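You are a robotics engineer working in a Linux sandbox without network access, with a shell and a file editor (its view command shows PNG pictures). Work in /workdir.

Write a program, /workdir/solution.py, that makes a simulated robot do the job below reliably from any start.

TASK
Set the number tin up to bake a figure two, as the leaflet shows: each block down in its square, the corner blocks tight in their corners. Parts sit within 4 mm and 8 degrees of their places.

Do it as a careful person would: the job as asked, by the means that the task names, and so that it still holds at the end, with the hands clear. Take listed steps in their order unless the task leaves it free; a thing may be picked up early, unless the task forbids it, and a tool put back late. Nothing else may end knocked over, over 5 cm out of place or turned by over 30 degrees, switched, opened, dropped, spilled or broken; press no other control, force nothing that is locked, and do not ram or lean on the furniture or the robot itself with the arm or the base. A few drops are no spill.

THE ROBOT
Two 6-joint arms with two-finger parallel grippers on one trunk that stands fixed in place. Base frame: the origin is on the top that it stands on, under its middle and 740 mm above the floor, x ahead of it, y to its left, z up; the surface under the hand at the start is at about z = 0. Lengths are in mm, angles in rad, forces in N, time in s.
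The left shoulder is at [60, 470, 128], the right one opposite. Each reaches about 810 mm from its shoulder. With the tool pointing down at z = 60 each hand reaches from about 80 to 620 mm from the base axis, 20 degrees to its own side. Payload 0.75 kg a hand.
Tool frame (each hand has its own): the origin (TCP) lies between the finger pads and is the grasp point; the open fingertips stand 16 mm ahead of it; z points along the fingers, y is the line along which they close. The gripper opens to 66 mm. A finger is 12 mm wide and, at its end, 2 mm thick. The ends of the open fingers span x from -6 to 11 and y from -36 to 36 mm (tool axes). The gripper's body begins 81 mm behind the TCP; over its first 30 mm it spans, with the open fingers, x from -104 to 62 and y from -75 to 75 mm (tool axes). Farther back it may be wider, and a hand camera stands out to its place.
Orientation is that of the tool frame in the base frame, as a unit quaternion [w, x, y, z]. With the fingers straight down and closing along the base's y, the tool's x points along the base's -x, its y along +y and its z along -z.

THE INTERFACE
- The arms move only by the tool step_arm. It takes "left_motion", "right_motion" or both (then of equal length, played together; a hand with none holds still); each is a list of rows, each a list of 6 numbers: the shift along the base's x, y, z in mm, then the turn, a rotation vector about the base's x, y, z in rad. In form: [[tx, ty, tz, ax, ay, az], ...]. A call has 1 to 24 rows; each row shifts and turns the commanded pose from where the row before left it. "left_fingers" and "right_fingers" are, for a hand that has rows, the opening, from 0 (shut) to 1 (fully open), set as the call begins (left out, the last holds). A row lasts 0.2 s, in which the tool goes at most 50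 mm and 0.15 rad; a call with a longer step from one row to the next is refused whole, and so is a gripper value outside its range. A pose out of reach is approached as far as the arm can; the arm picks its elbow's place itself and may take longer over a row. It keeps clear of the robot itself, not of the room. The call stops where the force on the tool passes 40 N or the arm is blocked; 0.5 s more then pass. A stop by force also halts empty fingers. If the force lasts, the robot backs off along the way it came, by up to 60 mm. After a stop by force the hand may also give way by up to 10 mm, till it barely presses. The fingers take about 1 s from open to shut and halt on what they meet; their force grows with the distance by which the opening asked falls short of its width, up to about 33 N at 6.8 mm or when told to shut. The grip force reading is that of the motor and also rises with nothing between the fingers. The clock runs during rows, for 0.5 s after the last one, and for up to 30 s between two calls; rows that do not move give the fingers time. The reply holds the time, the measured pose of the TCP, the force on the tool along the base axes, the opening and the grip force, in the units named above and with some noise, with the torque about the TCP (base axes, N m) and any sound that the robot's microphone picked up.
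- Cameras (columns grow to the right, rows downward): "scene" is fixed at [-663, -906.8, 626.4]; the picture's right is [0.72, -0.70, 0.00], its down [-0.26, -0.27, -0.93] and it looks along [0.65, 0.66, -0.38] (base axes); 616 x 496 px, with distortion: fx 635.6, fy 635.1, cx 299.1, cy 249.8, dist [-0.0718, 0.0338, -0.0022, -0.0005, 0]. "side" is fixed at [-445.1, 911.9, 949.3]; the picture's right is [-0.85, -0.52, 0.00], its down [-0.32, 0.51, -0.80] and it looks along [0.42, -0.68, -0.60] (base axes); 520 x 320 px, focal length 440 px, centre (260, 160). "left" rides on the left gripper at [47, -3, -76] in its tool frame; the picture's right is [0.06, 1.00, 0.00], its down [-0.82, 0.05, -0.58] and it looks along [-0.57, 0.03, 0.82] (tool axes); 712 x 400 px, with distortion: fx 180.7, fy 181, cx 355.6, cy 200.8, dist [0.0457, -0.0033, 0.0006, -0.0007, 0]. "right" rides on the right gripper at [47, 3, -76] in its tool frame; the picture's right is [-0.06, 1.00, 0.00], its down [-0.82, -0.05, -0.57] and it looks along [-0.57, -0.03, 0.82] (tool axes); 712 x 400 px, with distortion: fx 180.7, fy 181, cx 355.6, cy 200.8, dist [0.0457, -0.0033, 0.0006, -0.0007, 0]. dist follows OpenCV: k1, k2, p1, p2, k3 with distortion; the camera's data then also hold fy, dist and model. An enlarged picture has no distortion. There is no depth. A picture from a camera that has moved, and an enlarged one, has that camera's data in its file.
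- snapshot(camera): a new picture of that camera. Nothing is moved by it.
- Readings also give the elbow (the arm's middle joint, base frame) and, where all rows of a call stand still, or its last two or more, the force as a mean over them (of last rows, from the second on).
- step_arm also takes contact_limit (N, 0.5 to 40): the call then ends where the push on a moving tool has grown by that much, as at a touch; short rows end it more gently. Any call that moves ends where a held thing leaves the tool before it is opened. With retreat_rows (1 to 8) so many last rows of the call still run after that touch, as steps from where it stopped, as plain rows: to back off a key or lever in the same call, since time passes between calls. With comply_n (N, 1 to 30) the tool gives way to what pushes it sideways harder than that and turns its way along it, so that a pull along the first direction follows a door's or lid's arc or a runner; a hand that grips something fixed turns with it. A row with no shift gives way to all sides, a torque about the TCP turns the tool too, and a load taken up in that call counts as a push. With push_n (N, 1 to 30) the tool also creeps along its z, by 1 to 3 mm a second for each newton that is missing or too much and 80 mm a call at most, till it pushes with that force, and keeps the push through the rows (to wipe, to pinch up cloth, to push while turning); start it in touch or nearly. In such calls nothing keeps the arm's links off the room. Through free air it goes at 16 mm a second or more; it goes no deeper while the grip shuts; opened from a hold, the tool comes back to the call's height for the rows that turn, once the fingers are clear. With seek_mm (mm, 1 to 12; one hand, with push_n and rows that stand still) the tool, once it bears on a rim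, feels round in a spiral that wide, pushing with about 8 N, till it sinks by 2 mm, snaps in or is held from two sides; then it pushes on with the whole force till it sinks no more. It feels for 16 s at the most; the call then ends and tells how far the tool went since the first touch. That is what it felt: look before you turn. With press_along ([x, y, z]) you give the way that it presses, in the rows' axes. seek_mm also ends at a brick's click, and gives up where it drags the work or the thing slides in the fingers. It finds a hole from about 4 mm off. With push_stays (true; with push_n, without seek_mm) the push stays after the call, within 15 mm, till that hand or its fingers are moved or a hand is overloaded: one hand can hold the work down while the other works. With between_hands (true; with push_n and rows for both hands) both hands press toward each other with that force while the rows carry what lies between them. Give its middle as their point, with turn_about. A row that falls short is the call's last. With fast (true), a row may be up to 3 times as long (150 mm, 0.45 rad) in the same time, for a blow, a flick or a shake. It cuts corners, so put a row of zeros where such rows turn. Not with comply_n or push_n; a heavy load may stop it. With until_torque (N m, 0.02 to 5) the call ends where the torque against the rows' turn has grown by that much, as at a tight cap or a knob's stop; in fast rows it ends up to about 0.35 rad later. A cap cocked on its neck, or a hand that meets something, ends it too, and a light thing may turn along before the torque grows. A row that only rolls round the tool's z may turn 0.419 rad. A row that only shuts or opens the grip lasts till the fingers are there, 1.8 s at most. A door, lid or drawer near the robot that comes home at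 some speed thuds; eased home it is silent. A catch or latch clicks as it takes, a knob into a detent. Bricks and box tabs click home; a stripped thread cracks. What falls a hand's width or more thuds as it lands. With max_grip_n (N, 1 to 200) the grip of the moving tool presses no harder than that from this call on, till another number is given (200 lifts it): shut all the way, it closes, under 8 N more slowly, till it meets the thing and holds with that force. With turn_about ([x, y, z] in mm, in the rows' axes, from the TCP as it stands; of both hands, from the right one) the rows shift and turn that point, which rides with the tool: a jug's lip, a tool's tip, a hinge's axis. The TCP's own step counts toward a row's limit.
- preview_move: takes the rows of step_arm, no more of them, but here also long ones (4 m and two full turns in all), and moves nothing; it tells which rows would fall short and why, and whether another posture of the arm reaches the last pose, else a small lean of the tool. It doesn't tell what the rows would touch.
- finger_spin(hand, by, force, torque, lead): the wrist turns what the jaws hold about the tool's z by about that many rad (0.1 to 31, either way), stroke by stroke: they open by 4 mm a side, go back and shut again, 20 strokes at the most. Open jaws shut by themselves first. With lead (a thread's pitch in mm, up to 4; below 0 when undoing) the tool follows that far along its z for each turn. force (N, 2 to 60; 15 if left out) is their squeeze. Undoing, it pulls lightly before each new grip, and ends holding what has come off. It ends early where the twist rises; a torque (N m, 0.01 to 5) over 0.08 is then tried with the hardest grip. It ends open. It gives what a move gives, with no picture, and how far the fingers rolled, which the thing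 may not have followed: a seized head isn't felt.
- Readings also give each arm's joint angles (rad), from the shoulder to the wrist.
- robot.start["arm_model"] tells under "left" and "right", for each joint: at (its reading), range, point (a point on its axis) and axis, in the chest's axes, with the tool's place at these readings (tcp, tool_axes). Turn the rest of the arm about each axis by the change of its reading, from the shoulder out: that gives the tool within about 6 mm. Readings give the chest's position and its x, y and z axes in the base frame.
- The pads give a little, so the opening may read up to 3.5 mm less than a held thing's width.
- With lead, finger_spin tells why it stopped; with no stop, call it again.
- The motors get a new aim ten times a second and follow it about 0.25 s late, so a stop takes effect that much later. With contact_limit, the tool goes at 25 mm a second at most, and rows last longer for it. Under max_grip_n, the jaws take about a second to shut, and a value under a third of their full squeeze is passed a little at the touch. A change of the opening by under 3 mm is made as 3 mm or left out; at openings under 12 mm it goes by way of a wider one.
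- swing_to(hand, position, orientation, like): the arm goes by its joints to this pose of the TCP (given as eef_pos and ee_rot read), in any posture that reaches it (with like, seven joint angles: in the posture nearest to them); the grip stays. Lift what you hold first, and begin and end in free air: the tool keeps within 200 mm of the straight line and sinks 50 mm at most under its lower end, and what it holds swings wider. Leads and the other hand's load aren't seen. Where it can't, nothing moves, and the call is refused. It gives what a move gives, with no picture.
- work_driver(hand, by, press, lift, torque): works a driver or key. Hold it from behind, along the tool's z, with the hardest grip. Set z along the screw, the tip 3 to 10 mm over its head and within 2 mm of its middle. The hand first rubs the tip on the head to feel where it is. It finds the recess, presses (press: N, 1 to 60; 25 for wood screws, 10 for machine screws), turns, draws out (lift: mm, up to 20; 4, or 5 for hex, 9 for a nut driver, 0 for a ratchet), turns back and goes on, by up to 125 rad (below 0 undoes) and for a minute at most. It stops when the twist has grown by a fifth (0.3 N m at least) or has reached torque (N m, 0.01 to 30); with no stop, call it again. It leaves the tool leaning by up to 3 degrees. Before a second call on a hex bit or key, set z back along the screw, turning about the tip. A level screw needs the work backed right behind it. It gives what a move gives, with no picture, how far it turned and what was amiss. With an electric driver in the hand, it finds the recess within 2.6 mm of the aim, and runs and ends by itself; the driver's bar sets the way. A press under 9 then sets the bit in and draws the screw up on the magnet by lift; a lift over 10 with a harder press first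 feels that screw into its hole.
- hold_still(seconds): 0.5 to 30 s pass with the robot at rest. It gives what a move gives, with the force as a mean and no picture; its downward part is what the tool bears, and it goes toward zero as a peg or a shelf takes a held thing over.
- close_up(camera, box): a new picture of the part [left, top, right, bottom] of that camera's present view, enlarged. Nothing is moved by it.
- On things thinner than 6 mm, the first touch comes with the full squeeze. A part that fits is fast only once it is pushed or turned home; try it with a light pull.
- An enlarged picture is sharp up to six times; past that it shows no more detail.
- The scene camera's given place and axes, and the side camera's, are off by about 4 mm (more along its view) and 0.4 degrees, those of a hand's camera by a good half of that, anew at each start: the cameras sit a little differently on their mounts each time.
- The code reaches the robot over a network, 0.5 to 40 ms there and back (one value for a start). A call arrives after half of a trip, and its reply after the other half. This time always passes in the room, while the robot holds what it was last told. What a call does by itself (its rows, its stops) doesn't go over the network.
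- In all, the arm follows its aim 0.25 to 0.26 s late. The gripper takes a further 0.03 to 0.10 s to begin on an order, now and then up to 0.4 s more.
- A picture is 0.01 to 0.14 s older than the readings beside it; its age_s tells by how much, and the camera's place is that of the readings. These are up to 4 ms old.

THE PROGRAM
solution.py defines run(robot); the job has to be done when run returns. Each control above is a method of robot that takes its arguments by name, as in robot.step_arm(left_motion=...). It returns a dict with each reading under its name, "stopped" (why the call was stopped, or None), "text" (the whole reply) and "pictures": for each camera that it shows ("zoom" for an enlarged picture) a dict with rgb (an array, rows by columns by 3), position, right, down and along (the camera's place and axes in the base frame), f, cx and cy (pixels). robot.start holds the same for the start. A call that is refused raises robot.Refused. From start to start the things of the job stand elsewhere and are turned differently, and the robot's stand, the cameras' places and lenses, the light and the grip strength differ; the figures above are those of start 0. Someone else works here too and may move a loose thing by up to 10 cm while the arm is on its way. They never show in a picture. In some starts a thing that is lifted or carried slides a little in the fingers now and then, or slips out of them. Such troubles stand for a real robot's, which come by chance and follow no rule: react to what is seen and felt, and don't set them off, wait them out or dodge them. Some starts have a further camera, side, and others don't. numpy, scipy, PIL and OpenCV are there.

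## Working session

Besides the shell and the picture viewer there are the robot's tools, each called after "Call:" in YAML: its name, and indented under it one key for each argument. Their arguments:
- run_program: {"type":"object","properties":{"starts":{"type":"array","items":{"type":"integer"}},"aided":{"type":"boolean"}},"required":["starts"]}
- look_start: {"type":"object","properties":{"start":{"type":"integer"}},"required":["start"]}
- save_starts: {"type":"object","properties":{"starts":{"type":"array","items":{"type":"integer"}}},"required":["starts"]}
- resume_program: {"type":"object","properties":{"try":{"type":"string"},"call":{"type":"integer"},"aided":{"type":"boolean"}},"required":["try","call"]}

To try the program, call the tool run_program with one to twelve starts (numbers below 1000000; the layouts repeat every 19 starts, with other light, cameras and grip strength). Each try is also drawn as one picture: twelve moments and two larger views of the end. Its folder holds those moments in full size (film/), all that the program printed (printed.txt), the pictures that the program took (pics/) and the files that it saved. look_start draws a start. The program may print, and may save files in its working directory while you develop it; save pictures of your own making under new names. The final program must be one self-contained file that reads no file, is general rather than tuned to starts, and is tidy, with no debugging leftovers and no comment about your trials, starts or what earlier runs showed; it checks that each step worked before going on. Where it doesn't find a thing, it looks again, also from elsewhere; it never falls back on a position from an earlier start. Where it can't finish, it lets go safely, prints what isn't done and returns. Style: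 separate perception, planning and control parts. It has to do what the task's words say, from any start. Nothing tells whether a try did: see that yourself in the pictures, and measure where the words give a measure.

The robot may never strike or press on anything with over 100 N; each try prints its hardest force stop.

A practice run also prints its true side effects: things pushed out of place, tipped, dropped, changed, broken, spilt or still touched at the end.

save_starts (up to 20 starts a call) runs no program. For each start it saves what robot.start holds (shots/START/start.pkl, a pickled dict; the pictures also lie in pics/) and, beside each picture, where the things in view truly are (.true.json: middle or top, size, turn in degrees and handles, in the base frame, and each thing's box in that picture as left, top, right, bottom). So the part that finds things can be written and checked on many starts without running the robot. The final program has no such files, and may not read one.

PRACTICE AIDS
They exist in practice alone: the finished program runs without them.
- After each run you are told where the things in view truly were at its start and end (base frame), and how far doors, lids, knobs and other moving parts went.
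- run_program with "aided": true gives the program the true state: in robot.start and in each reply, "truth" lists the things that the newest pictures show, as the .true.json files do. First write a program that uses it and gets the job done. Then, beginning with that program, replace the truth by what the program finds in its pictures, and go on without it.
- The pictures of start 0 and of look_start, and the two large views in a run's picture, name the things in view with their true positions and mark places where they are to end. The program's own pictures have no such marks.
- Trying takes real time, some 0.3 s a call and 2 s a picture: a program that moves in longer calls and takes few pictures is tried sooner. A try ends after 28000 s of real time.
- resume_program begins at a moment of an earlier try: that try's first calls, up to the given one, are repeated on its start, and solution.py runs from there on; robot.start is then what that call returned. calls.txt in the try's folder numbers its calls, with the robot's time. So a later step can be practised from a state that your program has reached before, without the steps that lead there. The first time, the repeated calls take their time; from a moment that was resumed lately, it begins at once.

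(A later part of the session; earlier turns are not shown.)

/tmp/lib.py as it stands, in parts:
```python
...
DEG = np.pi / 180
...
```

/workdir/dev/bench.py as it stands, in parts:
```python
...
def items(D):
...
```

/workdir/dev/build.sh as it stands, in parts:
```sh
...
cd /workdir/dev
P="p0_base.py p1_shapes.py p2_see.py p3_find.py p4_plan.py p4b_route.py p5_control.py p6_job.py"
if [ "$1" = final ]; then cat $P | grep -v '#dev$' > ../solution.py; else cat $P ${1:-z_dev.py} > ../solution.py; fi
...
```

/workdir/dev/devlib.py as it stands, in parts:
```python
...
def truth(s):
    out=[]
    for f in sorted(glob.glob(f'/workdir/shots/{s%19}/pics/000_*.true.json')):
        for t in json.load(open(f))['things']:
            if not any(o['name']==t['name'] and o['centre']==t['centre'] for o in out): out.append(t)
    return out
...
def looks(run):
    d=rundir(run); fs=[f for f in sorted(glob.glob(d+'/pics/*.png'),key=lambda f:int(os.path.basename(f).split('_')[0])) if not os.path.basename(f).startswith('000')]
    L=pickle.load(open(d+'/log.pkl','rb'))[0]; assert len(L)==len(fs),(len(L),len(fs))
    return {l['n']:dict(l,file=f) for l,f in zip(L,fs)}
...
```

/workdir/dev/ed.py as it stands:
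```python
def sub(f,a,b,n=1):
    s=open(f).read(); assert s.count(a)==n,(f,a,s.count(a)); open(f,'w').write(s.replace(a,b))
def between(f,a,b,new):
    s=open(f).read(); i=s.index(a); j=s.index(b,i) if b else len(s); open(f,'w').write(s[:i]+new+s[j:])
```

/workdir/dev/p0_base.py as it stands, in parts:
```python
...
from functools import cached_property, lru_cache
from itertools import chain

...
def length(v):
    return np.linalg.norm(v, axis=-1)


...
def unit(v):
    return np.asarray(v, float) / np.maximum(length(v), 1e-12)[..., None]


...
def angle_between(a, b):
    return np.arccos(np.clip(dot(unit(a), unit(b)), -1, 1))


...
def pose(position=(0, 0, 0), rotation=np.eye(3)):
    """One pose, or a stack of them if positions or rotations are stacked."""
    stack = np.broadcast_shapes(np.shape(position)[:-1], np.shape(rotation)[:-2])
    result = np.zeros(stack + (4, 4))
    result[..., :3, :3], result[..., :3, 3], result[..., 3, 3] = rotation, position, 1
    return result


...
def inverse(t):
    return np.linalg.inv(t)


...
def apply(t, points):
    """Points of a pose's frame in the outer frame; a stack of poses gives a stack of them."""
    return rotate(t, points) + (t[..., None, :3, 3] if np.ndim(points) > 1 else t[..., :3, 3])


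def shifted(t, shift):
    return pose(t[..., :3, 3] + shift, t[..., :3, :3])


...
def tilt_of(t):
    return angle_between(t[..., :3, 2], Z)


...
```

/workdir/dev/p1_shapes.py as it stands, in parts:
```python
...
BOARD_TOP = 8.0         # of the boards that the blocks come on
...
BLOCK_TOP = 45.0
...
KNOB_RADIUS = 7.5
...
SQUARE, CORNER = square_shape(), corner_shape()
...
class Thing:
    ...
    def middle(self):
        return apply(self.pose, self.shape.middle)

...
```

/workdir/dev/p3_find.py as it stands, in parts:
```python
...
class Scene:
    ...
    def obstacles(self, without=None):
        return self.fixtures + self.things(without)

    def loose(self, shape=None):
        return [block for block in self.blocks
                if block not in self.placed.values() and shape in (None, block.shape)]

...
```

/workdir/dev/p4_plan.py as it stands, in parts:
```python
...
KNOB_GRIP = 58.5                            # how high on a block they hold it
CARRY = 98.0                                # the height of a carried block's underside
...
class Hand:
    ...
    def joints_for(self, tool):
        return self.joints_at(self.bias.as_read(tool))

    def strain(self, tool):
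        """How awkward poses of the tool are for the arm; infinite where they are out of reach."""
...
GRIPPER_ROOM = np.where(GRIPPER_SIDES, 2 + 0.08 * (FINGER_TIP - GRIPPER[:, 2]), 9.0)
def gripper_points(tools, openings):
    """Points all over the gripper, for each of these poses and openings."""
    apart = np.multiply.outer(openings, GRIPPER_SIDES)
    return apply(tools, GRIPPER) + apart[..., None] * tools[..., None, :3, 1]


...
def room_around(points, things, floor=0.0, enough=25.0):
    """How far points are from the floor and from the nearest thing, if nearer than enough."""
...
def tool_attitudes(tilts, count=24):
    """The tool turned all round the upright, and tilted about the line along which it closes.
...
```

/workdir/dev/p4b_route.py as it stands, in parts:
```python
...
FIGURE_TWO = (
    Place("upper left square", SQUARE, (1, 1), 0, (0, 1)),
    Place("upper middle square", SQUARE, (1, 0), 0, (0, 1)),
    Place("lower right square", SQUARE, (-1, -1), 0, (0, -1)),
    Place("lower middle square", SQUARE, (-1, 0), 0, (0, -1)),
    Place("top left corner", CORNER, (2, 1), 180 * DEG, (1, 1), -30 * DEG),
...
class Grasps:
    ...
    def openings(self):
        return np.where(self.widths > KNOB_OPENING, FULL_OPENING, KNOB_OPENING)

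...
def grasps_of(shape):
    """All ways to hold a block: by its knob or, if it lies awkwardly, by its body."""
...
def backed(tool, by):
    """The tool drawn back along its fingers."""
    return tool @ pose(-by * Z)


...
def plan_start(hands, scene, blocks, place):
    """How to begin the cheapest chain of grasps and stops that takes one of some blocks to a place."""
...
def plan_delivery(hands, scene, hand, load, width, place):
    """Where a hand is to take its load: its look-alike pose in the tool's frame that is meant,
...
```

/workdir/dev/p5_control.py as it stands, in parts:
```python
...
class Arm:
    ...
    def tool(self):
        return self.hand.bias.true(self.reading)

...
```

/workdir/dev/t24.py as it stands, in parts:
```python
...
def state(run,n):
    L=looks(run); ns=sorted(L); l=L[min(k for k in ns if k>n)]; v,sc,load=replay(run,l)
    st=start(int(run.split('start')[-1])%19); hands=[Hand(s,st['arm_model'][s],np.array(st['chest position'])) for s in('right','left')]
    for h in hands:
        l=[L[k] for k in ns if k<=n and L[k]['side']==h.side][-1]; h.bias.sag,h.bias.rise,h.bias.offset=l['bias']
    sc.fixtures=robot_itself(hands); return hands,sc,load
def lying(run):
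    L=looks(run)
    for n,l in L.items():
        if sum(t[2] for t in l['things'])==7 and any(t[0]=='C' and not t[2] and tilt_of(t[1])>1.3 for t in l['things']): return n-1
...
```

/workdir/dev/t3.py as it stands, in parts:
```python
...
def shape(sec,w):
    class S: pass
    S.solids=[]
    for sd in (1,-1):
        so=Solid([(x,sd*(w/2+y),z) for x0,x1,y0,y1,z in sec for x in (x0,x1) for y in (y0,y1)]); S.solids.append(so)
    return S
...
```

```bash
cd /workdir/dev; cat devlib.py; python t24.py 014_start0 014_start2 014_start5 014_start14; cat t10b.py; ls /workdir /workdir/shots | head -80
```

```text
import sys,pickle,json,glob,time,os
sys.path.insert(0,'/workdir')
for f in sorted(glob.glob('/workdir/dev/p[0-9]*_*.py')): exec(compile(open(f).read(),f,'exec'))
from mont import mont
np.set_printoptions(precision=2,suppress=True,linewidth=200)
def rotq(q): return Rotation.from_quat([q[1],q[2],q[3],q[0]]).as_matrix()
def rview(r,h,p,offset=np.zeros(3)):
    T=pose(r[h+'_eef_pos'],rotq(r[h+'_ee_rot'])); return View(p,T,T@pose(offset),offset,r[h+'_gripper_width'])
def start(i): return pickle.load(open(f'/workdir/shots/{i}/start.pkl','rb'))
def canvas(v,k=1): return cv2.resize(v.rgb[:,:,::-1].astype(np.uint8),None,fx=k,fy=k,interpolation=cv2.INTER_CUBIC)
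def draw(im,v,shape,at,k=1,col=(0,0,255),obst=()):
    P=apply(at,shape.lines_from(apply(inverse(at),v.eye))[0])
    if obst is not None: P=P[v.sees(P,obst)]
    for u in (v.project(P)+.5)*k-.5:
        if abs(u).max()<5000: cv2.circle(im,(int(round(u[0]*4)),int(round(u[1]*4))),3,col,-1,cv2.LINE_AA,2)
def truth(s):
    out=[]
    for f in sorted(glob.glob(f'/workdir/shots/{s%19}/pics/000_*.true.json')):
        for t in json.load(open(f))['things']:
            if not any(o['name']==t['name'] and o['centre']==t['centre'] for o in out): out.append(t)
    return out
SH=dict(S=SQUARE,C=CORNER,T=TIN,L=LEAFLET)
def rundir(run): return glob.glob(f'/workdir/runs/{run}' if '_' in run else f'/workdir/runs/*_start{run}')[-1] if '_' in run else sorted(glob.glob(f'/workdir/runs/*_start{run}'))[-1]
def looks(run):
    d=rundir(run); fs=[f for f in sorted(glob.glob(d+'/pics/*.png'),key=lambda f:int(os.path.basename(f).split('_')[0])) if not os.path.basename(f).startswith('000')]
    L=pickle.load(open(d+'/log.pkl','rb'))[0]; assert len(L)==len(fs),(len(L),len(fs))
    return {l['n']:dict(l,file=f) for l,f in zip(L,fs)}
def replay(run,l):
    f=l['file']; b=Bias(); b.sag,b.rise,b.offset=l['bias']; b.levelled_at=l.get('lev')
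    v=View(dict(l['pic'],rgb=cv2.imread(f)[:,:,::-1]),l['reading'],l['opening'],b,l['white']); sc=Scene([])
    for k,p,pl in l['things']:
        t=Thing(SH[k],p.copy())
        if k=='T': sc.tin=t
        elif k=='L': sc.leaflet=t
        else:
            sc.blocks.append(t)
            if pl: sc.placed[len(sc.placed)]=t
    return v,sc,l['load'] and Thing(SH[l['load'][0]],l['load'][1].copy())
def drawfit(im,v,shape,at,obst,k=1):
    m=match_lines(v,shape,at,obst,0.8)
    if m is None: return
    pts,found=m.points,m.found&(np.abs(m.gaps)<m.reach/2)
    for u,f in zip((v.project(pts)+.5)*k-.5,found): cv2.circle(im,(int(round(u[0]*4)),int(round(u[1]*4))),4,(0,200,0) if f else (0,0,255),-1,cv2.LINE_AA,2)
def true_rel(l,v,sc,at):
    """truth of the block nearest to pose `at`, in the true tin's frame"""
    T=l['truth'] or []; tin=[t for t in T if t['name']=='number tin']
    if not tin: return None
    F=flat_pose(*tin[0]['centre'][:2],0,wrap(tin[0]['yaw']+90,180)*DEG); me=apply(sc.in_tin(at),(0,0,33))
    B=[(apply(inverse(F),t['centre']),t) for t in T if t['name'].endswith('tin block')]
    c,t=min(B,key=lambda b:length(b[0]-me)); return c,t['yaw']-yaw_of(F)/DEG,t['tilt'],t['foot_top_z']
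014_start0 [368. -88.  16.] axis [-0.32  0.95 -0.04] lowest -1.3 leaflet [465.   9.   1.] 7
 stops 196 finite 187 in tin 4 [[100.0, -200.0], [100.0, 200.0], [100.0, 300.0], [200.0, -200.0], [200.0, 200.0], [200.0, 300.0], [300.0, -200.0], [300.0, 200.0], [300.0, 300.0]]
  right pickable [(45, 90, -0.0, 3.6, inf), (45, 90, -0.0, 4.0, inf), (45, 90, -0.0, 3.7, inf), (45, 90, -0.0, 3.8, inf)] onward finite 283
  left pickable [] onward finite 283
014_start2 [ 409. -113.   16.] axis [ 0.96  0.29 -0.01] lowest -1.2 leaflet [456.  81.   4.] 7
 stops 194 finite 182 in tin 2 [[100.0, -200.0], [100.0, 200.0], [100.0, 300.0], [200.0, -200.0], [200.0, 200.0], [200.0, 300.0], [300.0, -200.0], [300.0, 200.0], [300.0, 300.0]]
  right pickable [(45, 90, 0.0, 2.6, 22.6), (45, 90, -0.0, 3.6, 22.9), (45, 90, -0.0, 4.6, 23.6), (45, 90, -0.0, 5.9, 25.1), (45, 90, 0.0, 3.2, 24.0), (45, 90, 0.0, 2.3, 22.9), (45, 90, -0.0, 8.1, 27.4), (45, 90, -0.0, 5.9, 25.2), (45, 90, -0.0, 4.6, 23.8), (45, 90, -0.0, 3.6, 22.9), (45, 90, -0.0, 2.6, 22.6), (45, 90, 0.0, 2.3, 22.9)] onward finite 283
  left pickable [] onward finite 283
014_start5 [ 155. -338.    6.] axis [-0.91 -0.42 -0.01] lowest -6.8 leaflet [444.  11.   4.] 7
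 stops 194 finite 184 in tin 2 [[100.0, -200.0], [200.0, -200.0], [200.0, 200.0], [300.0, -200.0], [300.0, 200.0], [300.0, 300.0], [300.0, 400.0], [400.0, 300.0], [400.0, 400.0]]
  right pickable [] onward finite 283
  left pickable [] onward finite 283
014_start14 [ 200. -349.   14.] axis [-0.5  -0.87 -0.02] lowest 2.0 leaflet [501.  60.   6.] 7
 stops 194 finite 186 in tin 2 [[100.0, -200.0], [100.0, 200.0], [100.0, 300.0], [200.0, -200.0], [200.0, 200.0], [200.0, 300.0], [300.0, -200.0], [300.0, 200.0], [300.0, 300.0]]
  right pickable [] onward finite 283
  left pickable [] onward finite 283
from t10 import *
for st in map(int,sys.argv[1:]):
    hands,sc=world(st); out=[]
    for pl in FIGURE_TWO:
        t=time.time(); s=plan_start(hands,sc,sc.loose(pl.shape),pl); sc.blocks.remove(s.block)
        q=plan_delivery(hands,sc,s.hand,Thing(pl.shape,inverse(s.grasp.tools)),s.grasp.widths,pl)[1]
        az=np.arctan2(*(pl.pose@s.grasp.tools)[1::-1,0])/DEG
        out.append(f'{s.hand.side[0]} {s.cost:.1f} t{angle_between(s.grasp.tools[:3,2],-Z)/DEG:.0f} '+(f'a{az:.0f}' if q is None else str(sc.in_tin(q)[:3,3].round()))+f' {time.time()-t:.1f}s'); s.block.pose=sc.tin.pose@pl.pose; sc.placed[pl]=s.block; sc.blocks.append(s.block)
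    print(st,' | '.join(out))
    for h in hands[1:]: print([[plan_look(h,resting_pose(h),sc.tin.pose[:3,3]+a*X+b*h.outward,400*k,[sc.tin],285,-X) is not None for k in (1,.85,.7)] for a,b in ((230, 40), (190, 70), (150, 40), (190, 140))])
/workdir:
__pycache__
dev
mont.py
pics
runs
shots
solution.py
start0
tr.py

/workdir/shots:
0
1
10
11
12
13
14
15
16
17
18
2
3
4
5
6
7
8
9
```

View /workdir/start0/pics/000_side.png

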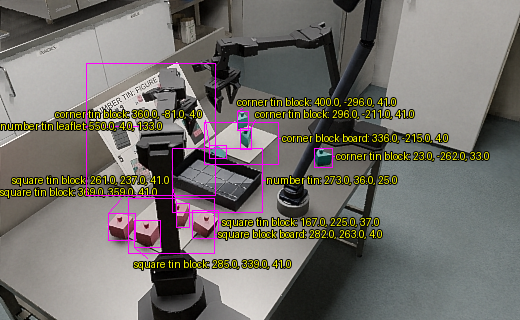

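```bash
cd /workdir/dev; cat t10.py; python - <<'E'
from devlib import *
for s in range(19):
    T=truth(s)
    seen=[]
    for t in T:
        if t['name'].endswith('tin block') and (t['tilt']>20 or abs(t['centre'][2]-41)>2): 
            print(s,t['name'][:6],t['centre'],'yaw',t['yaw'],'tilt',t['tilt'],t.get('size'))
    print(s,[ (t['name'][-12:],t['centre'],t['yaw']) for t in T if t['name'] in('number tin','number tin leaflet')])
E
```

```text
from devlib import *
def truth_pose(t):
    shape=SQUARE if t['name'][0]=='s' else CORNER
    return Thing(shape,flat_pose(*t['centre'][:2],max(t['foot_top_z'][0],0),t['yaw']*DEG))
def world(st):
    s=start(st%19); hands=[Hand(h,s['arm_model'][h],np.array(s['chest position'])) for h in ('left','right')]
    sc=Scene(robot_itself(hands)); tr={t['name']:t for t in truth(st)}; t=tr['number tin leaflet']; u=tr['number tin']
    sc.leaflet=Thing(LEAFLET,flat_pose(*t['centre'][:2],0,(t['yaw']+90)*DEG)@pose((-96.5,0,0))); sc.tin=Thing(TIN,flat_pose(*u['centre'][:2],0,wrap(u['yaw']+90,180)*DEG))
    sc.blocks=[truth_pose(t) for t in truth(st) if t['name'].endswith('tin block')]
    return hands,sc
if __name__=='__main__':
  print(len(GRIPPER),[(len(g.tools),np.unique(g.widths,return_counts=True)) for g in (grasps_of(SQUARE),grasps_of(CORNER))])
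  for st in map(int,sys.argv[1:]):
    hands,sc=world(st); out=[]
    for pl in FIGURE_TWO:
        t=time.time(); opts=[(Route(hands,sc,b,pl).start(False),b) for b in sc.loose(pl.shape)]
        (c,h,g,tw),b=min(opts,key=lambda o:o[0][0]); s=f'{h.side[0]} {c:.1f} t{angle_between(g.tools[:3,2],-Z)/DEG:.0f} ({time.time()-t:.1f}s)'
        if c>7:
            t=time.time(); r=Route(hands,sc,b,pl); c,h,g,tw=r.start(True); q=r.next_stop(h,g); s+=f' -> {h.side[0]} {c:.1f} {None if q is None else sc.in_tin(q)[:3,3].round()} n{len(r.parking[0])} ({time.time()-t:.1f}s)'
        out.append(s); b.pose=sc.tin.pose@pl.pose; sc.placed[pl]=b
    print(st,' | '.join(out))
0 square [167.0, 225.0, 37.0] yaw 2.0 tilt 14 [51.0, 51.0, 66.0]
0 corner [23.0, -262.0, 33.0] yaw -135.0 tilt 0 [51.0, 51.0, 66.0]
0 corner [360.0, -81.0, 4.0] yaw 12.0 tilt 92 [51.0, 51.0, 66.0]
0 [('number tin', [273.0, 36.0, 25.0], -88.0), (' tin leaflet', [550.0, 4.0, 133.0], -90.0)]
1 corner [224.0, -106.0, 38.0] yaw -146.0 tilt 12 [51.0, 51.0, 66.0]
1 corner [133.0, -275.0, 33.0] yaw 163.0 tilt 0 [51.0, 51.0, 66.0]
1 corner [429.0, -296.0, 25.0] yaw -19.0 tilt 90 [51.0, 51.0, 66.0]
1 [('number tin', [281.0, 73.0, 25.0], 84.0), (' tin leaflet', [599.0, 128.0, 133.0], -92.0)]
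2 corner [412.0, -105.0, 0.0] yaw -72.0 tilt 90 [51.0, 51.0, 66.0]
2 [('number tin', [257.0, 63.0, 25.0], -93.0), (' tin leaflet', [557.0, 86.0, 133.0], -90.0)]
3 corner [238.0, -295.0, 33.0] yaw -48.0 tilt 0 [51.0, 51.0, 66.0]
3 [('number tin', [325.0, 75.0, 25.0], -90.0), (' tin leaflet', [598.0, 71.0, 133.0], -92.0)]
4 square [444.0, 394.0, 38.0] yaw -103.0 tilt 14 [51.0, 51.0, 66.0]
4 [('number tin', [330.0, 95.0, 25.0], -88.0), (' tin leaflet', [595.0, 109.0, 133.0], -91.0)]
5 square [396.0, 277.0, 38.0] yaw -85.0 tilt 14 [51.0, 51.0, 66.0]
5 corner [153.0, -329.0, 0.0] yaw 119.0 tilt 90 [51.0, 51.0, 66.0]
5 corner [423.0, -152.0, 27.0] yaw 159.0 tilt 87 [51.0, 51.0, 66.0]
5 [('number tin', [273.0, 38.0, 25.0], 88.0), (' tin leaflet', [539.0, 16.0, 133.0], -86.0)]
6 corner [203.0, -398.0, 25.0] yaw 19.0 tilt 90 [51.0, 51.0, 66.0]
6 corner [351.0, -330.0, 37.0] yaw 0.0 tilt 14 [51.0, 51.0, 66.0]
6 [('number tin', [201.0, -17.0, 25.0], -88.0), (' tin leaflet', [476.0, -39.0, 133.0], -96.0)]
7 [('number tin', [325.0, 75.0, 25.0], -90.0), (' tin leaflet', [575.0, 96.0, 133.0], -91.0)]
8 square [113.0, 208.0, 38.0] yaw 108.0 tilt 12 [51.0, 51.0, 66.0]
8 [('number tin', [202.0, 28.0, 25.0], -96.0), (' tin leaflet', [503.0, 40.0, 133.0], -90.0)]
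9 corner [201.0, -91.0, 25.0] yaw -118.0 tilt 90 [51.0, 51.0, 66.0]
9 corner [232.0, -328.0, 33.0] yaw -66.0 tilt 0 [51.0, 51.0, 66.0]
9 [('number tin', [306.0, 28.0, 25.0], -93.0), (' tin leaflet', [576.0, -22.0, 133.0], -89.0)]
10 square [409.0, 204.0, 38.0] yaw -100.0 tilt 14 [51.0, 51.0, 66.0]
10 corner [208.0, -305.0, 33.0] yaw -104.0 tilt 0 [51.0, 51.0, 66.0]
10 [('number tin', [325.0, 75.0, 25.0], -90.0), (' tin leaflet', [600.0, 111.0, 133.0], -89.0)]
11 corner [164.0, -284.0, 37.0] yaw 63.0 tilt 13 [51.0, 51.0, 66.0]
11 corner [395.0, -235.0, 37.0] yaw 6.0 tilt 13 [51.0, 51.0, 66.0]
11 [('number tin', [251.0, 77.0, 25.0], -90.0), (' tin leaflet', [533.0, 88.0, 133.0], -94.0)]
12 corner [188.0, -334.0, 33.0] yaw 78.0 tilt 0 [51.0, 51.0, 66.0]
12 [('number tin', [268.0, 9.0, 25.0], -90.0), (' tin leaflet', [525.0, 8.0, 133.0], -90.0)]
13 corner [410.0, -108.0, 36.0] yaw 86.0 tilt 12 [51.0, 51.0, 66.0]
13 [('number tin', [325.0, 16.0, 25.0], -87.0), (' tin leaflet', [587.0, 16.0, 133.0], -90.0)]
14 square [439.0, 324.0, 38.0] yaw 160.0 tilt 12 [51.0, 51.0, 66.0]
14 corner [198.0, -353.0, 0.0] yaw 149.0 tilt 90 [51.0, 51.0, 66.0]
14 corner [475.0, -138.0, 25.0] yaw 138.0 tilt 90 [51.0, 51.0, 66.0]
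14 [('number tin', [301.0, 26.0, 25.0], -86.0), (' tin leaflet', [592.0, 58.0, 133.0], -88.0)]
15 corner [159.0, -326.0, 33.0] yaw 35.0 tilt 0 [51.0, 51.0, 66.0]
15 [('number tin', [271.0, -6.0, 25.0], 91.0), (' tin leaflet', [548.0, -21.0, 133.0], -91.0)]
16 corner [198.0, -346.0, 33.0] yaw -148.0 tilt 0 [51.0, 51.0, 66.0]
16 [('number tin', [317.0, 18.0, 25.0], -92.0), (' tin leaflet', [582.0, 92.0, 133.0], -88.0)]
17 square [388.0, 320.0, 38.0] yaw 123.0 tilt 11 [51.0, 51.0, 66.0]
17 corner [253.0, -182.0, 37.0] yaw -139.0 tilt 12 [51.0, 51.0, 66.0]
17 [('number tin', [316.0, -25.0, 25.0], -84.0), (' tin leaflet', [584.0, -53.0, 133.0], -92.0)]
18 square [290.0, 320.0, 38.0] yaw -108.0 tilt 13 [51.0, 51.0, 66.0]
18 corner [219.0, -381.0, 33.0] yaw -11.0 tilt 0 [51.0, 51.0, 66.0]
18 [('number tin', [325.0, -46.0, 25.0], -86.0), (' tin leaflet', [594.0, -72.0, 133.0], -89.0)]
```

```bash
cd /workdir/dev; cat > t34.py <<'E'
from t24 import *
for run in sys.argv[1:]:
    L=looks(run); hands,sc,load=state(run,lying(run) or [n for n,l in L.items() if any(t[0]=='C' and tilt_of(t[1])>1.3 for t in l['things'])][-1]-1)
    b=[b for b in sc.loose(CORNER) if tilt_of(b.pose)>1.3][0]; G=grasps_of(CORNER); h=hands[0]
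    print(run,b.middle.round(),b.pose[:3,:3].round(2).tolist(),apply(b.pose,(0,0,33)).round(), len(G.costs))
    tools=b.pose@G.tools; lean=angle_between(tools[:,:3,2],-Z)/DEG
    for i in np.flatnonzero(lean<35):
        t=tools[i]; ways=np.array([t,backed(t,30),backed(t,70),shifted(t,CARRY*Z)])
        pts=gripper_points(t,G.openings[i]); 
        rooms={('floor'):(room_around(pts,[],min(b.lowest,BOARD_TOP))-GRIPPER_ROOM).min()}
        for k,o in enumerate(sc.obstacles(b)):
            r=(room_around(pts,[o],-100)-GRIPPER_ROOM).min()
            if r<5: rooms[k]=r
        print('  ',int(G.widths[i]),'tilt',round(angle_between(G.tools[i,:3,2],-Z)/DEG),'xz',G.tools[i,2,0].round(1),'lean',lean[i].round(),'strain',h.strain(ways).round(1),h.joints_for(t).round(1),{k:round(float(v),1) for k,v in rooms.items()})
E
python t34.py 014_start5 014_start14 | cut -c1-200
```

```text
014_start5 [ 155. -338.    6.] [[-0.28, 0.31, -0.91], [0.64, -0.65, -0.42], [-0.72, -0.7, -0.01]] [ 147. -342.   -6.] 322
   15 tilt 75 xz -1.0 lean 33.0 strain [inf inf 1.  1.4] [ 0.1 -0.5  2.9  0.7  0.9  2.4] {'floor': -5.2, 2: -8.9, 3: -36.8, 4: -47.9}
   15 tilt 60 xz -0.9 lean 34.0 strain [inf inf inf 0.7] [ 1.6 -0.8  2.9 -0.5  0.7 -1.5] {'floor': -1.4, 2: -6.8, 3: -37.4, 4: -45.1}
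   15 tilt 75 xz -1.0 lean 21.0 strain [inf inf inf 0.5] [ 0.8 -0.6  2.8  0.3  0.7 -2.9] {'floor': -1.1, 2: -5.5, 3: -25.2, 4: -44.4}
   15 tilt 60 xz -0.9 lean 31.0 strain [inf inf 0.7 0.3] [ 1.8 -0.5  2.8 -0.6  0.8 -1.3] {'floor': 2.9, 2: -2.7, 3: -31.9, 4: -24.5}
   15 tilt 75 xz -1.0 lean 16.0 strain [inf 0.7 0.2 0. ] [ 1.3 -0.4  2.7 -0.2  0.8 -2.1] {'floor': 3.3, 2: 1.8, 3: -18.5, 4: -4.5}
   15 tilt 60 xz -0.9 lean 34.0 strain [1.  0.7 0.2 0.2] [ 1.9 -0.2  2.7 -0.6  0.9 -1.3] {'floor': -2.0, 2: 2.5, 3: -16.3, 4: -15.1}
   15 tilt 75 xz -1.0 lean 22.0 strain [0.5 0.2 0.  0. ] [ 1.5 -0.2  2.6 -0.4  0.9 -1.8] {'floor': -1.6, 2: 3.8, 3: -4.3, 4: 4.3}
   15 tilt 75 xz -1.0 lean 34.0 strain [0.2 0.1 0.  0.1] [ 1.7  0.   2.5 -0.4  1.1 -1.7] {'floor': -5.6}
   15 tilt 60 xz 0.9 lean 34.0 strain [inf inf inf 0.7] [ 1.4 -0.9  2.9 -0.3  0.7  1.2] {'floor': -1.7, 2: -4.6, 3: -37.4, 4: -45.6}
   15 tilt 60 xz 0.9 lean 31.0 strain [inf inf 0.7 0.3] [ 1.7 -0.5  2.8 -0.6  0.8  1.7] {'floor': 2.7, 2: -1.2, 3: -31.9, 4: -24.5}
   15 tilt 60 xz 0.9 lean 34.0 strain [1.1 0.7 0.3 0.2] [ 1.8 -0.2  2.7 -0.6  0.9  1.8] {'floor': -2.3, 2: 4.0, 3: -16.3, 4: -15.1}
   45 tilt 90 xz -0.0 lean 1.0 strain [0. 0. 0. 0.] [ 1.  -0.   2.5  0.1  0.8 -1.1] {'floor': -3.5}
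   45 tilt 90 xz -0.0 lean 16.0 strain [0. 0. 0. 0.] [ 1.2  0.1  2.4 -0.2  0.9 -0.7] {'floor': -4.5}
   45 tilt 90 xz -0.0 lean 31.0 strain [0. 0. 0. 0.] [ 1.3  0.2  2.3 -0.3  1.1 -0.5] {'floor': -4.9}
   45 tilt 90 xz -0.0 lean 31.0 strain [0.1 0.1 0.1 0. ] [ 1.3  0.2  2.3 -0.3  1.1  2.6] {'floor': -5.2}
   45 tilt 90 xz -0.0 lean 16.0 strain [0. 0. 0. 0.] [ 1.2  0.   2.4 -0.2  0.9  2.4] {'floor': -4.7}
   45 tilt 90 xz -0.0 lean 29.0 strain [0.5 0.3 0.1 0.1] [ 0.2 -0.   2.6  0.7  0.9 -2.3] {'floor': -4.5, 2: -1.5, 3: -12.3}
   45 tilt 90 xz -0.0 lean 14.0 strain [0.3 0.2 0.1 0. ] [ 0.5 -0.1  2.6  0.4  0.8 -1.8] {'floor': -3.9, 2: 2.1, 3: -10.9}
   45 tilt 90 xz -0.0 lean 1.0 strain [0.2 0.1 0.  0. ] [ 0.8 -0.1  2.5  0.1  0.8  1.8] {'floor': -2.9, 2: 2.1, 3: -3.5}
   45 tilt 90 xz -0.0 lean 14.0 strain [0.4 0.2 0.1 0. ] [ 0.4 -0.1  2.6  0.4  0.8  1.3] {'floor': -3.8, 2: 1.1, 3: -10.9}
   45 tilt 90 xz -0.0 lean 29.0 strain [0.6 0.3 0.1 0.1] [ 0.1 -0.   2.6  0.6  0.9  0.8] {'floor': -4.2, 2: -3.7, 3: -12.3}
014_start14 [ 200. -349.   14.] [[-0.6, 0.63, -0.5], [0.36, -0.34, -0.87], [-0.71, -0.7, -0.02]] [ 196. -357.    2.] 322
   15 tilt 75 xz -1.0 lean 33.0 strain [0.3 0.1 0.1 0.1] [-0.1  0.   2.5  0.6  1.   1.7] {'floor': -5.8, 3: -5.4}
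   15 tilt 60 xz -0.9 lean 34.0 strain [inf 1.  0.5 0.3] [-0.2 -0.2  2.7  0.8  0.9  1.3] {'floor': -2.0, 3: -30.1, 4: -8.9}
   15 tilt 75 xz -1.0 lean 22.0 strain [0.6 0.3 0.1 0.1] [ 0.1 -0.2  2.6  0.5  0.9  1.9] {'floor': -1.7, 3: -7.3, 4: -1.4}
   15 tilt 60 xz -0.9 lean 31.0 strain [inf inf 1.  0.4] [-0.  -0.6  2.8  0.7  0.7  1.5] {'floor': 2.7, 3: -38.5, 4: -19.6}
   15 tilt 75 xz -1.0 lean 16.0 strain [inf 0.7 0.3 0. ] [ 0.4 -0.5  2.7  0.2  0.7  2.3] {'floor': 3.0, 3: -10.9, 4: -18.4}
   15 tilt 60 xz -0.9 lean 34.0 strain [inf inf inf  1.] [ 0.7 -0.9  2.9 -0.1  0.5  2.7] {'floor': -2.3, 3: -46.7, 4: -49.0}
   15 tilt 75 xz -1.0 lean 22.0 strain [inf inf inf inf] [ 1.  -0.5  2.8 -0.4  0.7 -3. ] {'floor': -1.9, 3: -18.9, 4: -42.8}
   15 tilt 75 xz -1.0 lean 34.0 strain [inf inf 0.8 0.4] [ 1.5 -0.3  2.8 -0.8  0.9 -2.1] {'floor': -6.0, 2: 3.1, 3: -30.8, 4: -54.7}
   15 tilt 60 xz 0.9 lean 34.0 strain [inf 1.  0.5 0.3] [-0.2 -0.3  2.7  0.8  0.9 -1.8] {'floor': -2.3, 3: -4.9}
   15 tilt 60 xz 0.9 lean 31.0 strain [inf inf 1.  0.3] [ 0.  -0.6  2.8  0.7  0.7 -1.6] {'floor': 2.4, 3: -15.0, 4: -20.9}
   15 tilt 60 xz 0.9 lean 34.0 strain [inf inf inf 0.6] [ 0.7 -0.8  2.9 -0.2  0.5 -0.3] {'floor': -2.5, 3: -24.5, 4: -45.8}
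   45 tilt 90 xz -0.0 lean 1.0 strain [0.1 0.  0.  0. ] [ 0.8 -0.1  2.5 -0.   0.8 -1.8] {'floor': -3.7}
   45 tilt 90 xz -0.0 lean 15.0 strain [0.2 0.1 0.  0. ] [ 1.2 -0.1  2.5 -0.4  0.8 -1.2] {'floor': -4.7}
   45 tilt 90 xz -0.0 lean 30.0 strain [0.3 0.2 0.1 0.1] [ 1.4  0.1  2.5 -0.7  0.9 -0.7] {'floor': -5.1}
   45 tilt 90 xz -0.0 lean 30.0 strain [0.3 0.2 0.1 0.1] [ 1.4  0.   2.5 -0.7  0.9  2.4] {'floor': -5.4}
   45 tilt 90 xz -0.0 lean 15.0 strain [0.2 0.1 0.  0. ] [ 1.1 -0.1  2.5 -0.4  0.8  1.9] {'floor': -4.9}
   45 tilt 90 xz -0.0 lean 30.0 strain [0.2 0.1 0.1 0.1] [ 0.2  0.2  2.3  0.4  1.1 -2.6] {'floor': -5.1}
   45 tilt 90 xz -0.0 lean 15.0 strain [0. 0. 0. 0.] [ 0.4  0.   2.4  0.3  0.9 -2.4] {'floor': -4.5}
   45 tilt 90 xz -0.0 lean 1.0 strain [0. 0. 0. 0.] [ 0.6 -0.1  2.4 -0.   0.7  1.1] {'floor': -3.5}
   45 tilt 90 xz -0.0 lean 15.0 strain [0. 0. 0. 0.] [0.4 0.1 2.3 0.3 0.9 0.7] {'floor': -4.4}
   45 tilt 90 xz -0.0 lean 30.0 strain [0.1 0.1 0.1 0.1] [0.2 0.2 2.2 0.4 1.1 0.5] {'floor': -4.8}
```

```bash
cd /workdir/dev; cat ed.py; python - <<'E'
from ed import *
between('p4b_route.py','    attitudes, tilts = tool_attitudes((-60,','    if shape is SQUARE:\n        pinches','''    attitudes, tilts = tool_attitudes((-75, -60, -45, -30, -15, 0, 10, 20, 30, 45, 60, 75, 90))
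    heights = KNOB_GRIP + 2.5 * (np.abs(tilts - 10 * DEG) > 60 * DEG)
    tools = [pose(shape.knob + np.outer(heights, Z), attitudes)]
    widths = [np.full(len(tilts), 2 * KNOB_RADIUS)]
    costs = [np.maximum(np.abs(tilts) / (45 * DEG), 1) ** 2 - 1]
    tips = (shape.body.corners[:1 if shape is SQUARE else 3] - shape.knob) * (1, 1, 0)
    pinches = [(Z, shape.knob + max(length(tip) / 2, 14) * unit(tip) + BLOCK_TOP / 2 * Z, BLOCK_TOP, 4)
               for tip in tips]
''')
E
sed -n 75,105p p4b_route.py; python t24.py 014_start0 014_start2 014_start5 014_start14
```

```text
def sub(f,a,b,n=1):
    s=open(f).read(); assert s.count(a)==n,(f,a,s.count(a)); open(f,'w').write(s.replace(a,b))
def between(f,a,b,new):
    s=open(f).read(); i=s.index(a); j=s.index(b,i) if b else len(s); open(f,'w').write(s[:i]+new+s[j:])

    def __getitem__(self, which):
        return Grasps(self.tools[which], self.widths[which], self.costs[which])


@lru_cache
def grasps_of(shape):
    """All ways to hold a block: by its knob or, if it lies awkwardly, by its body."""
    attitudes, tilts = tool_attitudes((-75, -60, -45, -30, -15, 0, 10, 20, 30, 45, 60, 75, 90))
    heights = KNOB_GRIP + 2.5 * (np.abs(tilts - 10 * DEG) > 60 * DEG)
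    tools = [pose(shape.knob + np.outer(heights, Z), attitudes)]
    widths = [np.full(len(tilts), 2 * KNOB_RADIUS)]
    costs = [np.maximum(np.abs(tilts) / (45 * DEG), 1) ** 2 - 1]
    tips = (shape.body.corners[:1 if shape is SQUARE else 3] - shape.knob) * (1, 1, 0)
    pinches = [(Z, shape.knob + max(length(tip) / 2, 14) * unit(tip) + BLOCK_TOP / 2 * Z, BLOCK_TOP, 4)
               for tip in tips]
    if shape is SQUARE:
        pinches += [(axis, shape.middle, 2 * BLOCK_HALF, 8) for axis in (X, Y)]
    for axis, point, width, short in pinches:
        for closing in (axis, -axis):
            attitudes = turn_between(Y, closing) @ about(Y, np.arange(24) * 15 * DEG)
            tools.append(pose(point - short * attitudes[:, :, 2], attitudes))
            widths.append(np.full(24, width))
            costs.append(np.full(24, 2.0))
    grasps = Grasps(np.vstack(tools) @ pose(-PAD), np.concatenate(widths), np.concatenate(costs))

    by_knob = grasps.widths < KNOB_OPENING
    room = np.inf
    for back in (0, 8, 16, 24, 32):
        points = gripper_points(backed(grasps.tools, back), grasps.widths + 1)
        body, _, head, neck = (solid.distance(points) for solid in shape.solids)
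014_start0 [368. -88.  16.] axis [-0.32  0.95 -0.04] lowest -1.3 leaflet [465.   9.   1.] 7
 stops 196 finite 185 in tin 4 [[100.0, -200.0], [100.0, 200.0], [100.0, 300.0], [200.0, -200.0], [200.0, 200.0], [200.0, 300.0], [300.0, -200.0], [300.0, 200.0], [300.0, 300.0]]
  right pickable [(45, 90, -0.0, 5.5, 24.7), (45, 90, -0.0, 3.5, 23.0), (45, 90, -0.0, 2.2, 21.4), (45, 90, -0.0, 3.5, 21.1), (45, 90, -0.0, 3.3, 21.1), (45, 90, -0.0, 2.4, 21.5), (45, 90, -0.0, 3.3, 22.9), (45, 90, -0.0, 5.1, 24.6), (45, 90, -0.0, 3.5, 23.0), (45, 90, -0.0, 4.6, 22.6), (45, 90, -0.0, 3.4, 22.0), (45, 90, -0.0, 3.2, 23.0)] onward finite 327
  left pickable [] onward finite 327
014_start2 [ 409. -113.   16.] axis [ 0.96  0.29 -0.01] lowest -1.2 leaflet [456.  81.   4.] 7
 stops 194 finite 181 in tin 2 [[100.0, -200.0], [100.0, 200.0], [100.0, 300.0], [200.0, -200.0], [200.0, 200.0], [200.0, 300.0], [300.0, -200.0], [300.0, 200.0], [300.0, 300.0]]
  right pickable [(45, 90, 0.0, 4.9, 24.2), (45, 90, -0.0, 5.1, 24.0), (45, 90, 0.0, 4.3, 23.5), (45, 90, 0.0, 2.3, 22.6), (45, 90, -0.0, 3.3, 22.9), (45, 90, -0.0, 4.5, 23.6), (45, 90, -0.0, 6.0, 25.1), (45, 90, 0.0, 3.3, 24.0), (45, 90, 0.0, 2.3, 22.9), (45, 90, -0.0, 7.4, 27.3), (45, 90, -0.0, 6.0, 25.2), (45, 90, -0.0, 4.5, 23.8), (45, 90, -0.0, 3.3, 22.9), (45, 90, -0.0, 2.3, 22.6)] onward finite 327
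  left pickable [] onward finite 327
014_start5 [ 155. -338.    6.] axis [-0.91 -0.42 -0.01] lowest -6.8 leaflet [444.  11.   4.] 7
 stops 194 finite 184 in tin 2 [[100.0, -200.0], [200.0, -200.0], [200.0, 200.0], [300.0, -200.0], [300.0, 200.0], [300.0, 300.0], [300.0, 400.0], [400.0, 300.0], [400.0, 400.0]]
  right pickable [(45, 90, -0.0, 2.0, 21.1), (45, 90, -0.0, 2.4, 21.5), (45, 90, -0.0, 3.8, 22.9), (45, 90, -0.0, 5.4, 24.6), (45, 90, 0.0, 5.9, 24.7), (45, 90, -0.0, 3.9, 23.0), (45, 90, -0.0, 2.3, 21.4), (45, 90, -0.0, 2.1, 21.1), (45, 90, 0.0, 8.3, 26.7), (45, 90, -0.0, 4.6, 22.5), (45, 90, -0.0, 4.4, 22.0)] onward finite 327
  left pickable [] onward finite 327
014_start14 [ 200. -349.   14.] axis [-0.5  -0.87 -0.02] lowest 2.0 leaflet [501.  60.   6.] 7
 stops 194 finite 185 in tin 2 [[100.0, -200.0], [100.0, 200.0], [100.0, 300.0], [200.0, -200.0], [200.0, 200.0], [200.0, 300.0], [300.0, -200.0], [300.0, 200.0], [300.0, 300.0]]
  right pickable [(45, 90, -0.0, 8.2, 28.1), (45, 90, -0.0, 5.8, 25.4), (45, 90, -0.0, 3.8, 23.8), (45, 90, -0.0, 2.3, 22.0), (45, 90, -0.0, 2.0, 21.7), (45, 90, -0.0, 2.5, 22.0), (45, 90, -0.0, 3.9, 23.3), (45, 90, -0.0, 5.6, 25.3), (45, 90, 0.0, 5.8, 25.3), (45, 90, -0.0, 4.0, 23.8), (45, 90, -0.0, 2.4, 22.1), (45, 90, -0.0, 2.0, 21.7), (45, 90, -0.0, 2.4, 22.0), (45, 90, -0.0, 3.7, 23.6)] onward finite 327
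  left pickable [] onward finite 327
```

```bash
cd /workdir/dev; python - <<'E'
from ed import *
sub('p4b_route.py','''    for back in (0, 8, 16, 24, 32):
        points = gripper_points(backed(grasps.tools, back), grasps.widths + 1)
''','''    for back, openings in product((0, 8, 16, 24, 32), (grasps.widths + 1, grasps.openings)):
        points = gripper_points(backed(grasps.tools, back), openings)
''')
sub('p0_base.py','from itertools import chain','from itertools import chain, product')
E
cat > t35.py <<'E'
from t24 import *
def chain_(hands,sc,b,place):
    out=[]
    for k in range(5):
        t=time.time(); s=plan_start(hands,sc,[b],place)
        if not np.isfinite(s.cost): out.append('NONE'); break
        sc.blocks.remove(b); tool=s.twin@s.grasp.tools
        plan=plan_delivery(hands,sc,s.hand,Thing(b.shape,inverse(s.grasp.tools)),s.grasp.widths,place); sc.blocks.append(b)
        if plan is None: out.append('NODEL'); break
        q=plan[1]
        out.append(f'{s.hand.side[0]} c{s.cost:.0f} w{s.grasp.widths:.0f} t{angle_between(s.grasp.tools[:3,2],-Z)/DEG*-np.sign(s.grasp.tools[2,0]):.0f} lean{angle_between(tool[:3,2],-Z)/DEG:.0f}'+('' if q is None else f' -> {q[:2,3].round()} T{tilt_of(q)/DEG:.0f} lean{angle_between((q@s.grasp.tools)[:3,2],-Z)/DEG:.0f}')+f' {time.time()-t:.0f}s')
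        if q is None: break
        b.pose=shifted(q,-Thing(b.shape,q).lowest*Z)
    return ' | '.join(out)
if __name__=='__main__':
  G=grasps_of(CORNER); print(len(G.costs),np.unique(G.widths,return_counts=True),len(grasps_of(SQUARE).costs))
  for run in sys.argv[1:]:
    L=looks(run); hands,sc,load=state(run,lying(run) or [n for n,l in L.items() if any(t[0]=='C' and tilt_of(t[1])>1.3 for t in l['things'])][-1]-1)
    b=[b for b in sc.loose(CORNER) if tilt_of(b.pose)>1.3][0]
    print(run,chain_(hands,sc,b,FIGURE_TWO[-1]))
E
python t35.py 014_start0 014_start2 014_start5 014_start14
```

```text
358 (array([15., 45.]), array([292,  66])) 404
014_start0 r c25 w45 t90 lean8 -> [ 144. -244.] T90 lean0 6s | l c14 w15 t-45 lean45 -> [185.  66.] T0 lean45 5s | l c3 w15 t-0 lean0 1s
014_start2 r c25 w45 t90 lean1 -> [ 283. -200.] T90 lean0 5s | r c15 w15 t-45 lean45 -> [ 162. -223.] T0 lean45 5s | r c4 w15 t-0 lean0 1s
014_start5 r c23 w45 t90 lean1 -> [ 144. -244.] T90 lean0 5s | l c14 w15 t-45 lean45 -> [181.  75.] T0 lean45 5s | l c3 w15 t-0 lean0 1s
014_start14 r c24 w45 t90 lean1 -> [ 306. -244.] T90 lean0 5s | l c15 w15 t-45 lean45 -> [212.  56.] T0 lean45 5s | l c4 w15 t10 lean10 1s
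```

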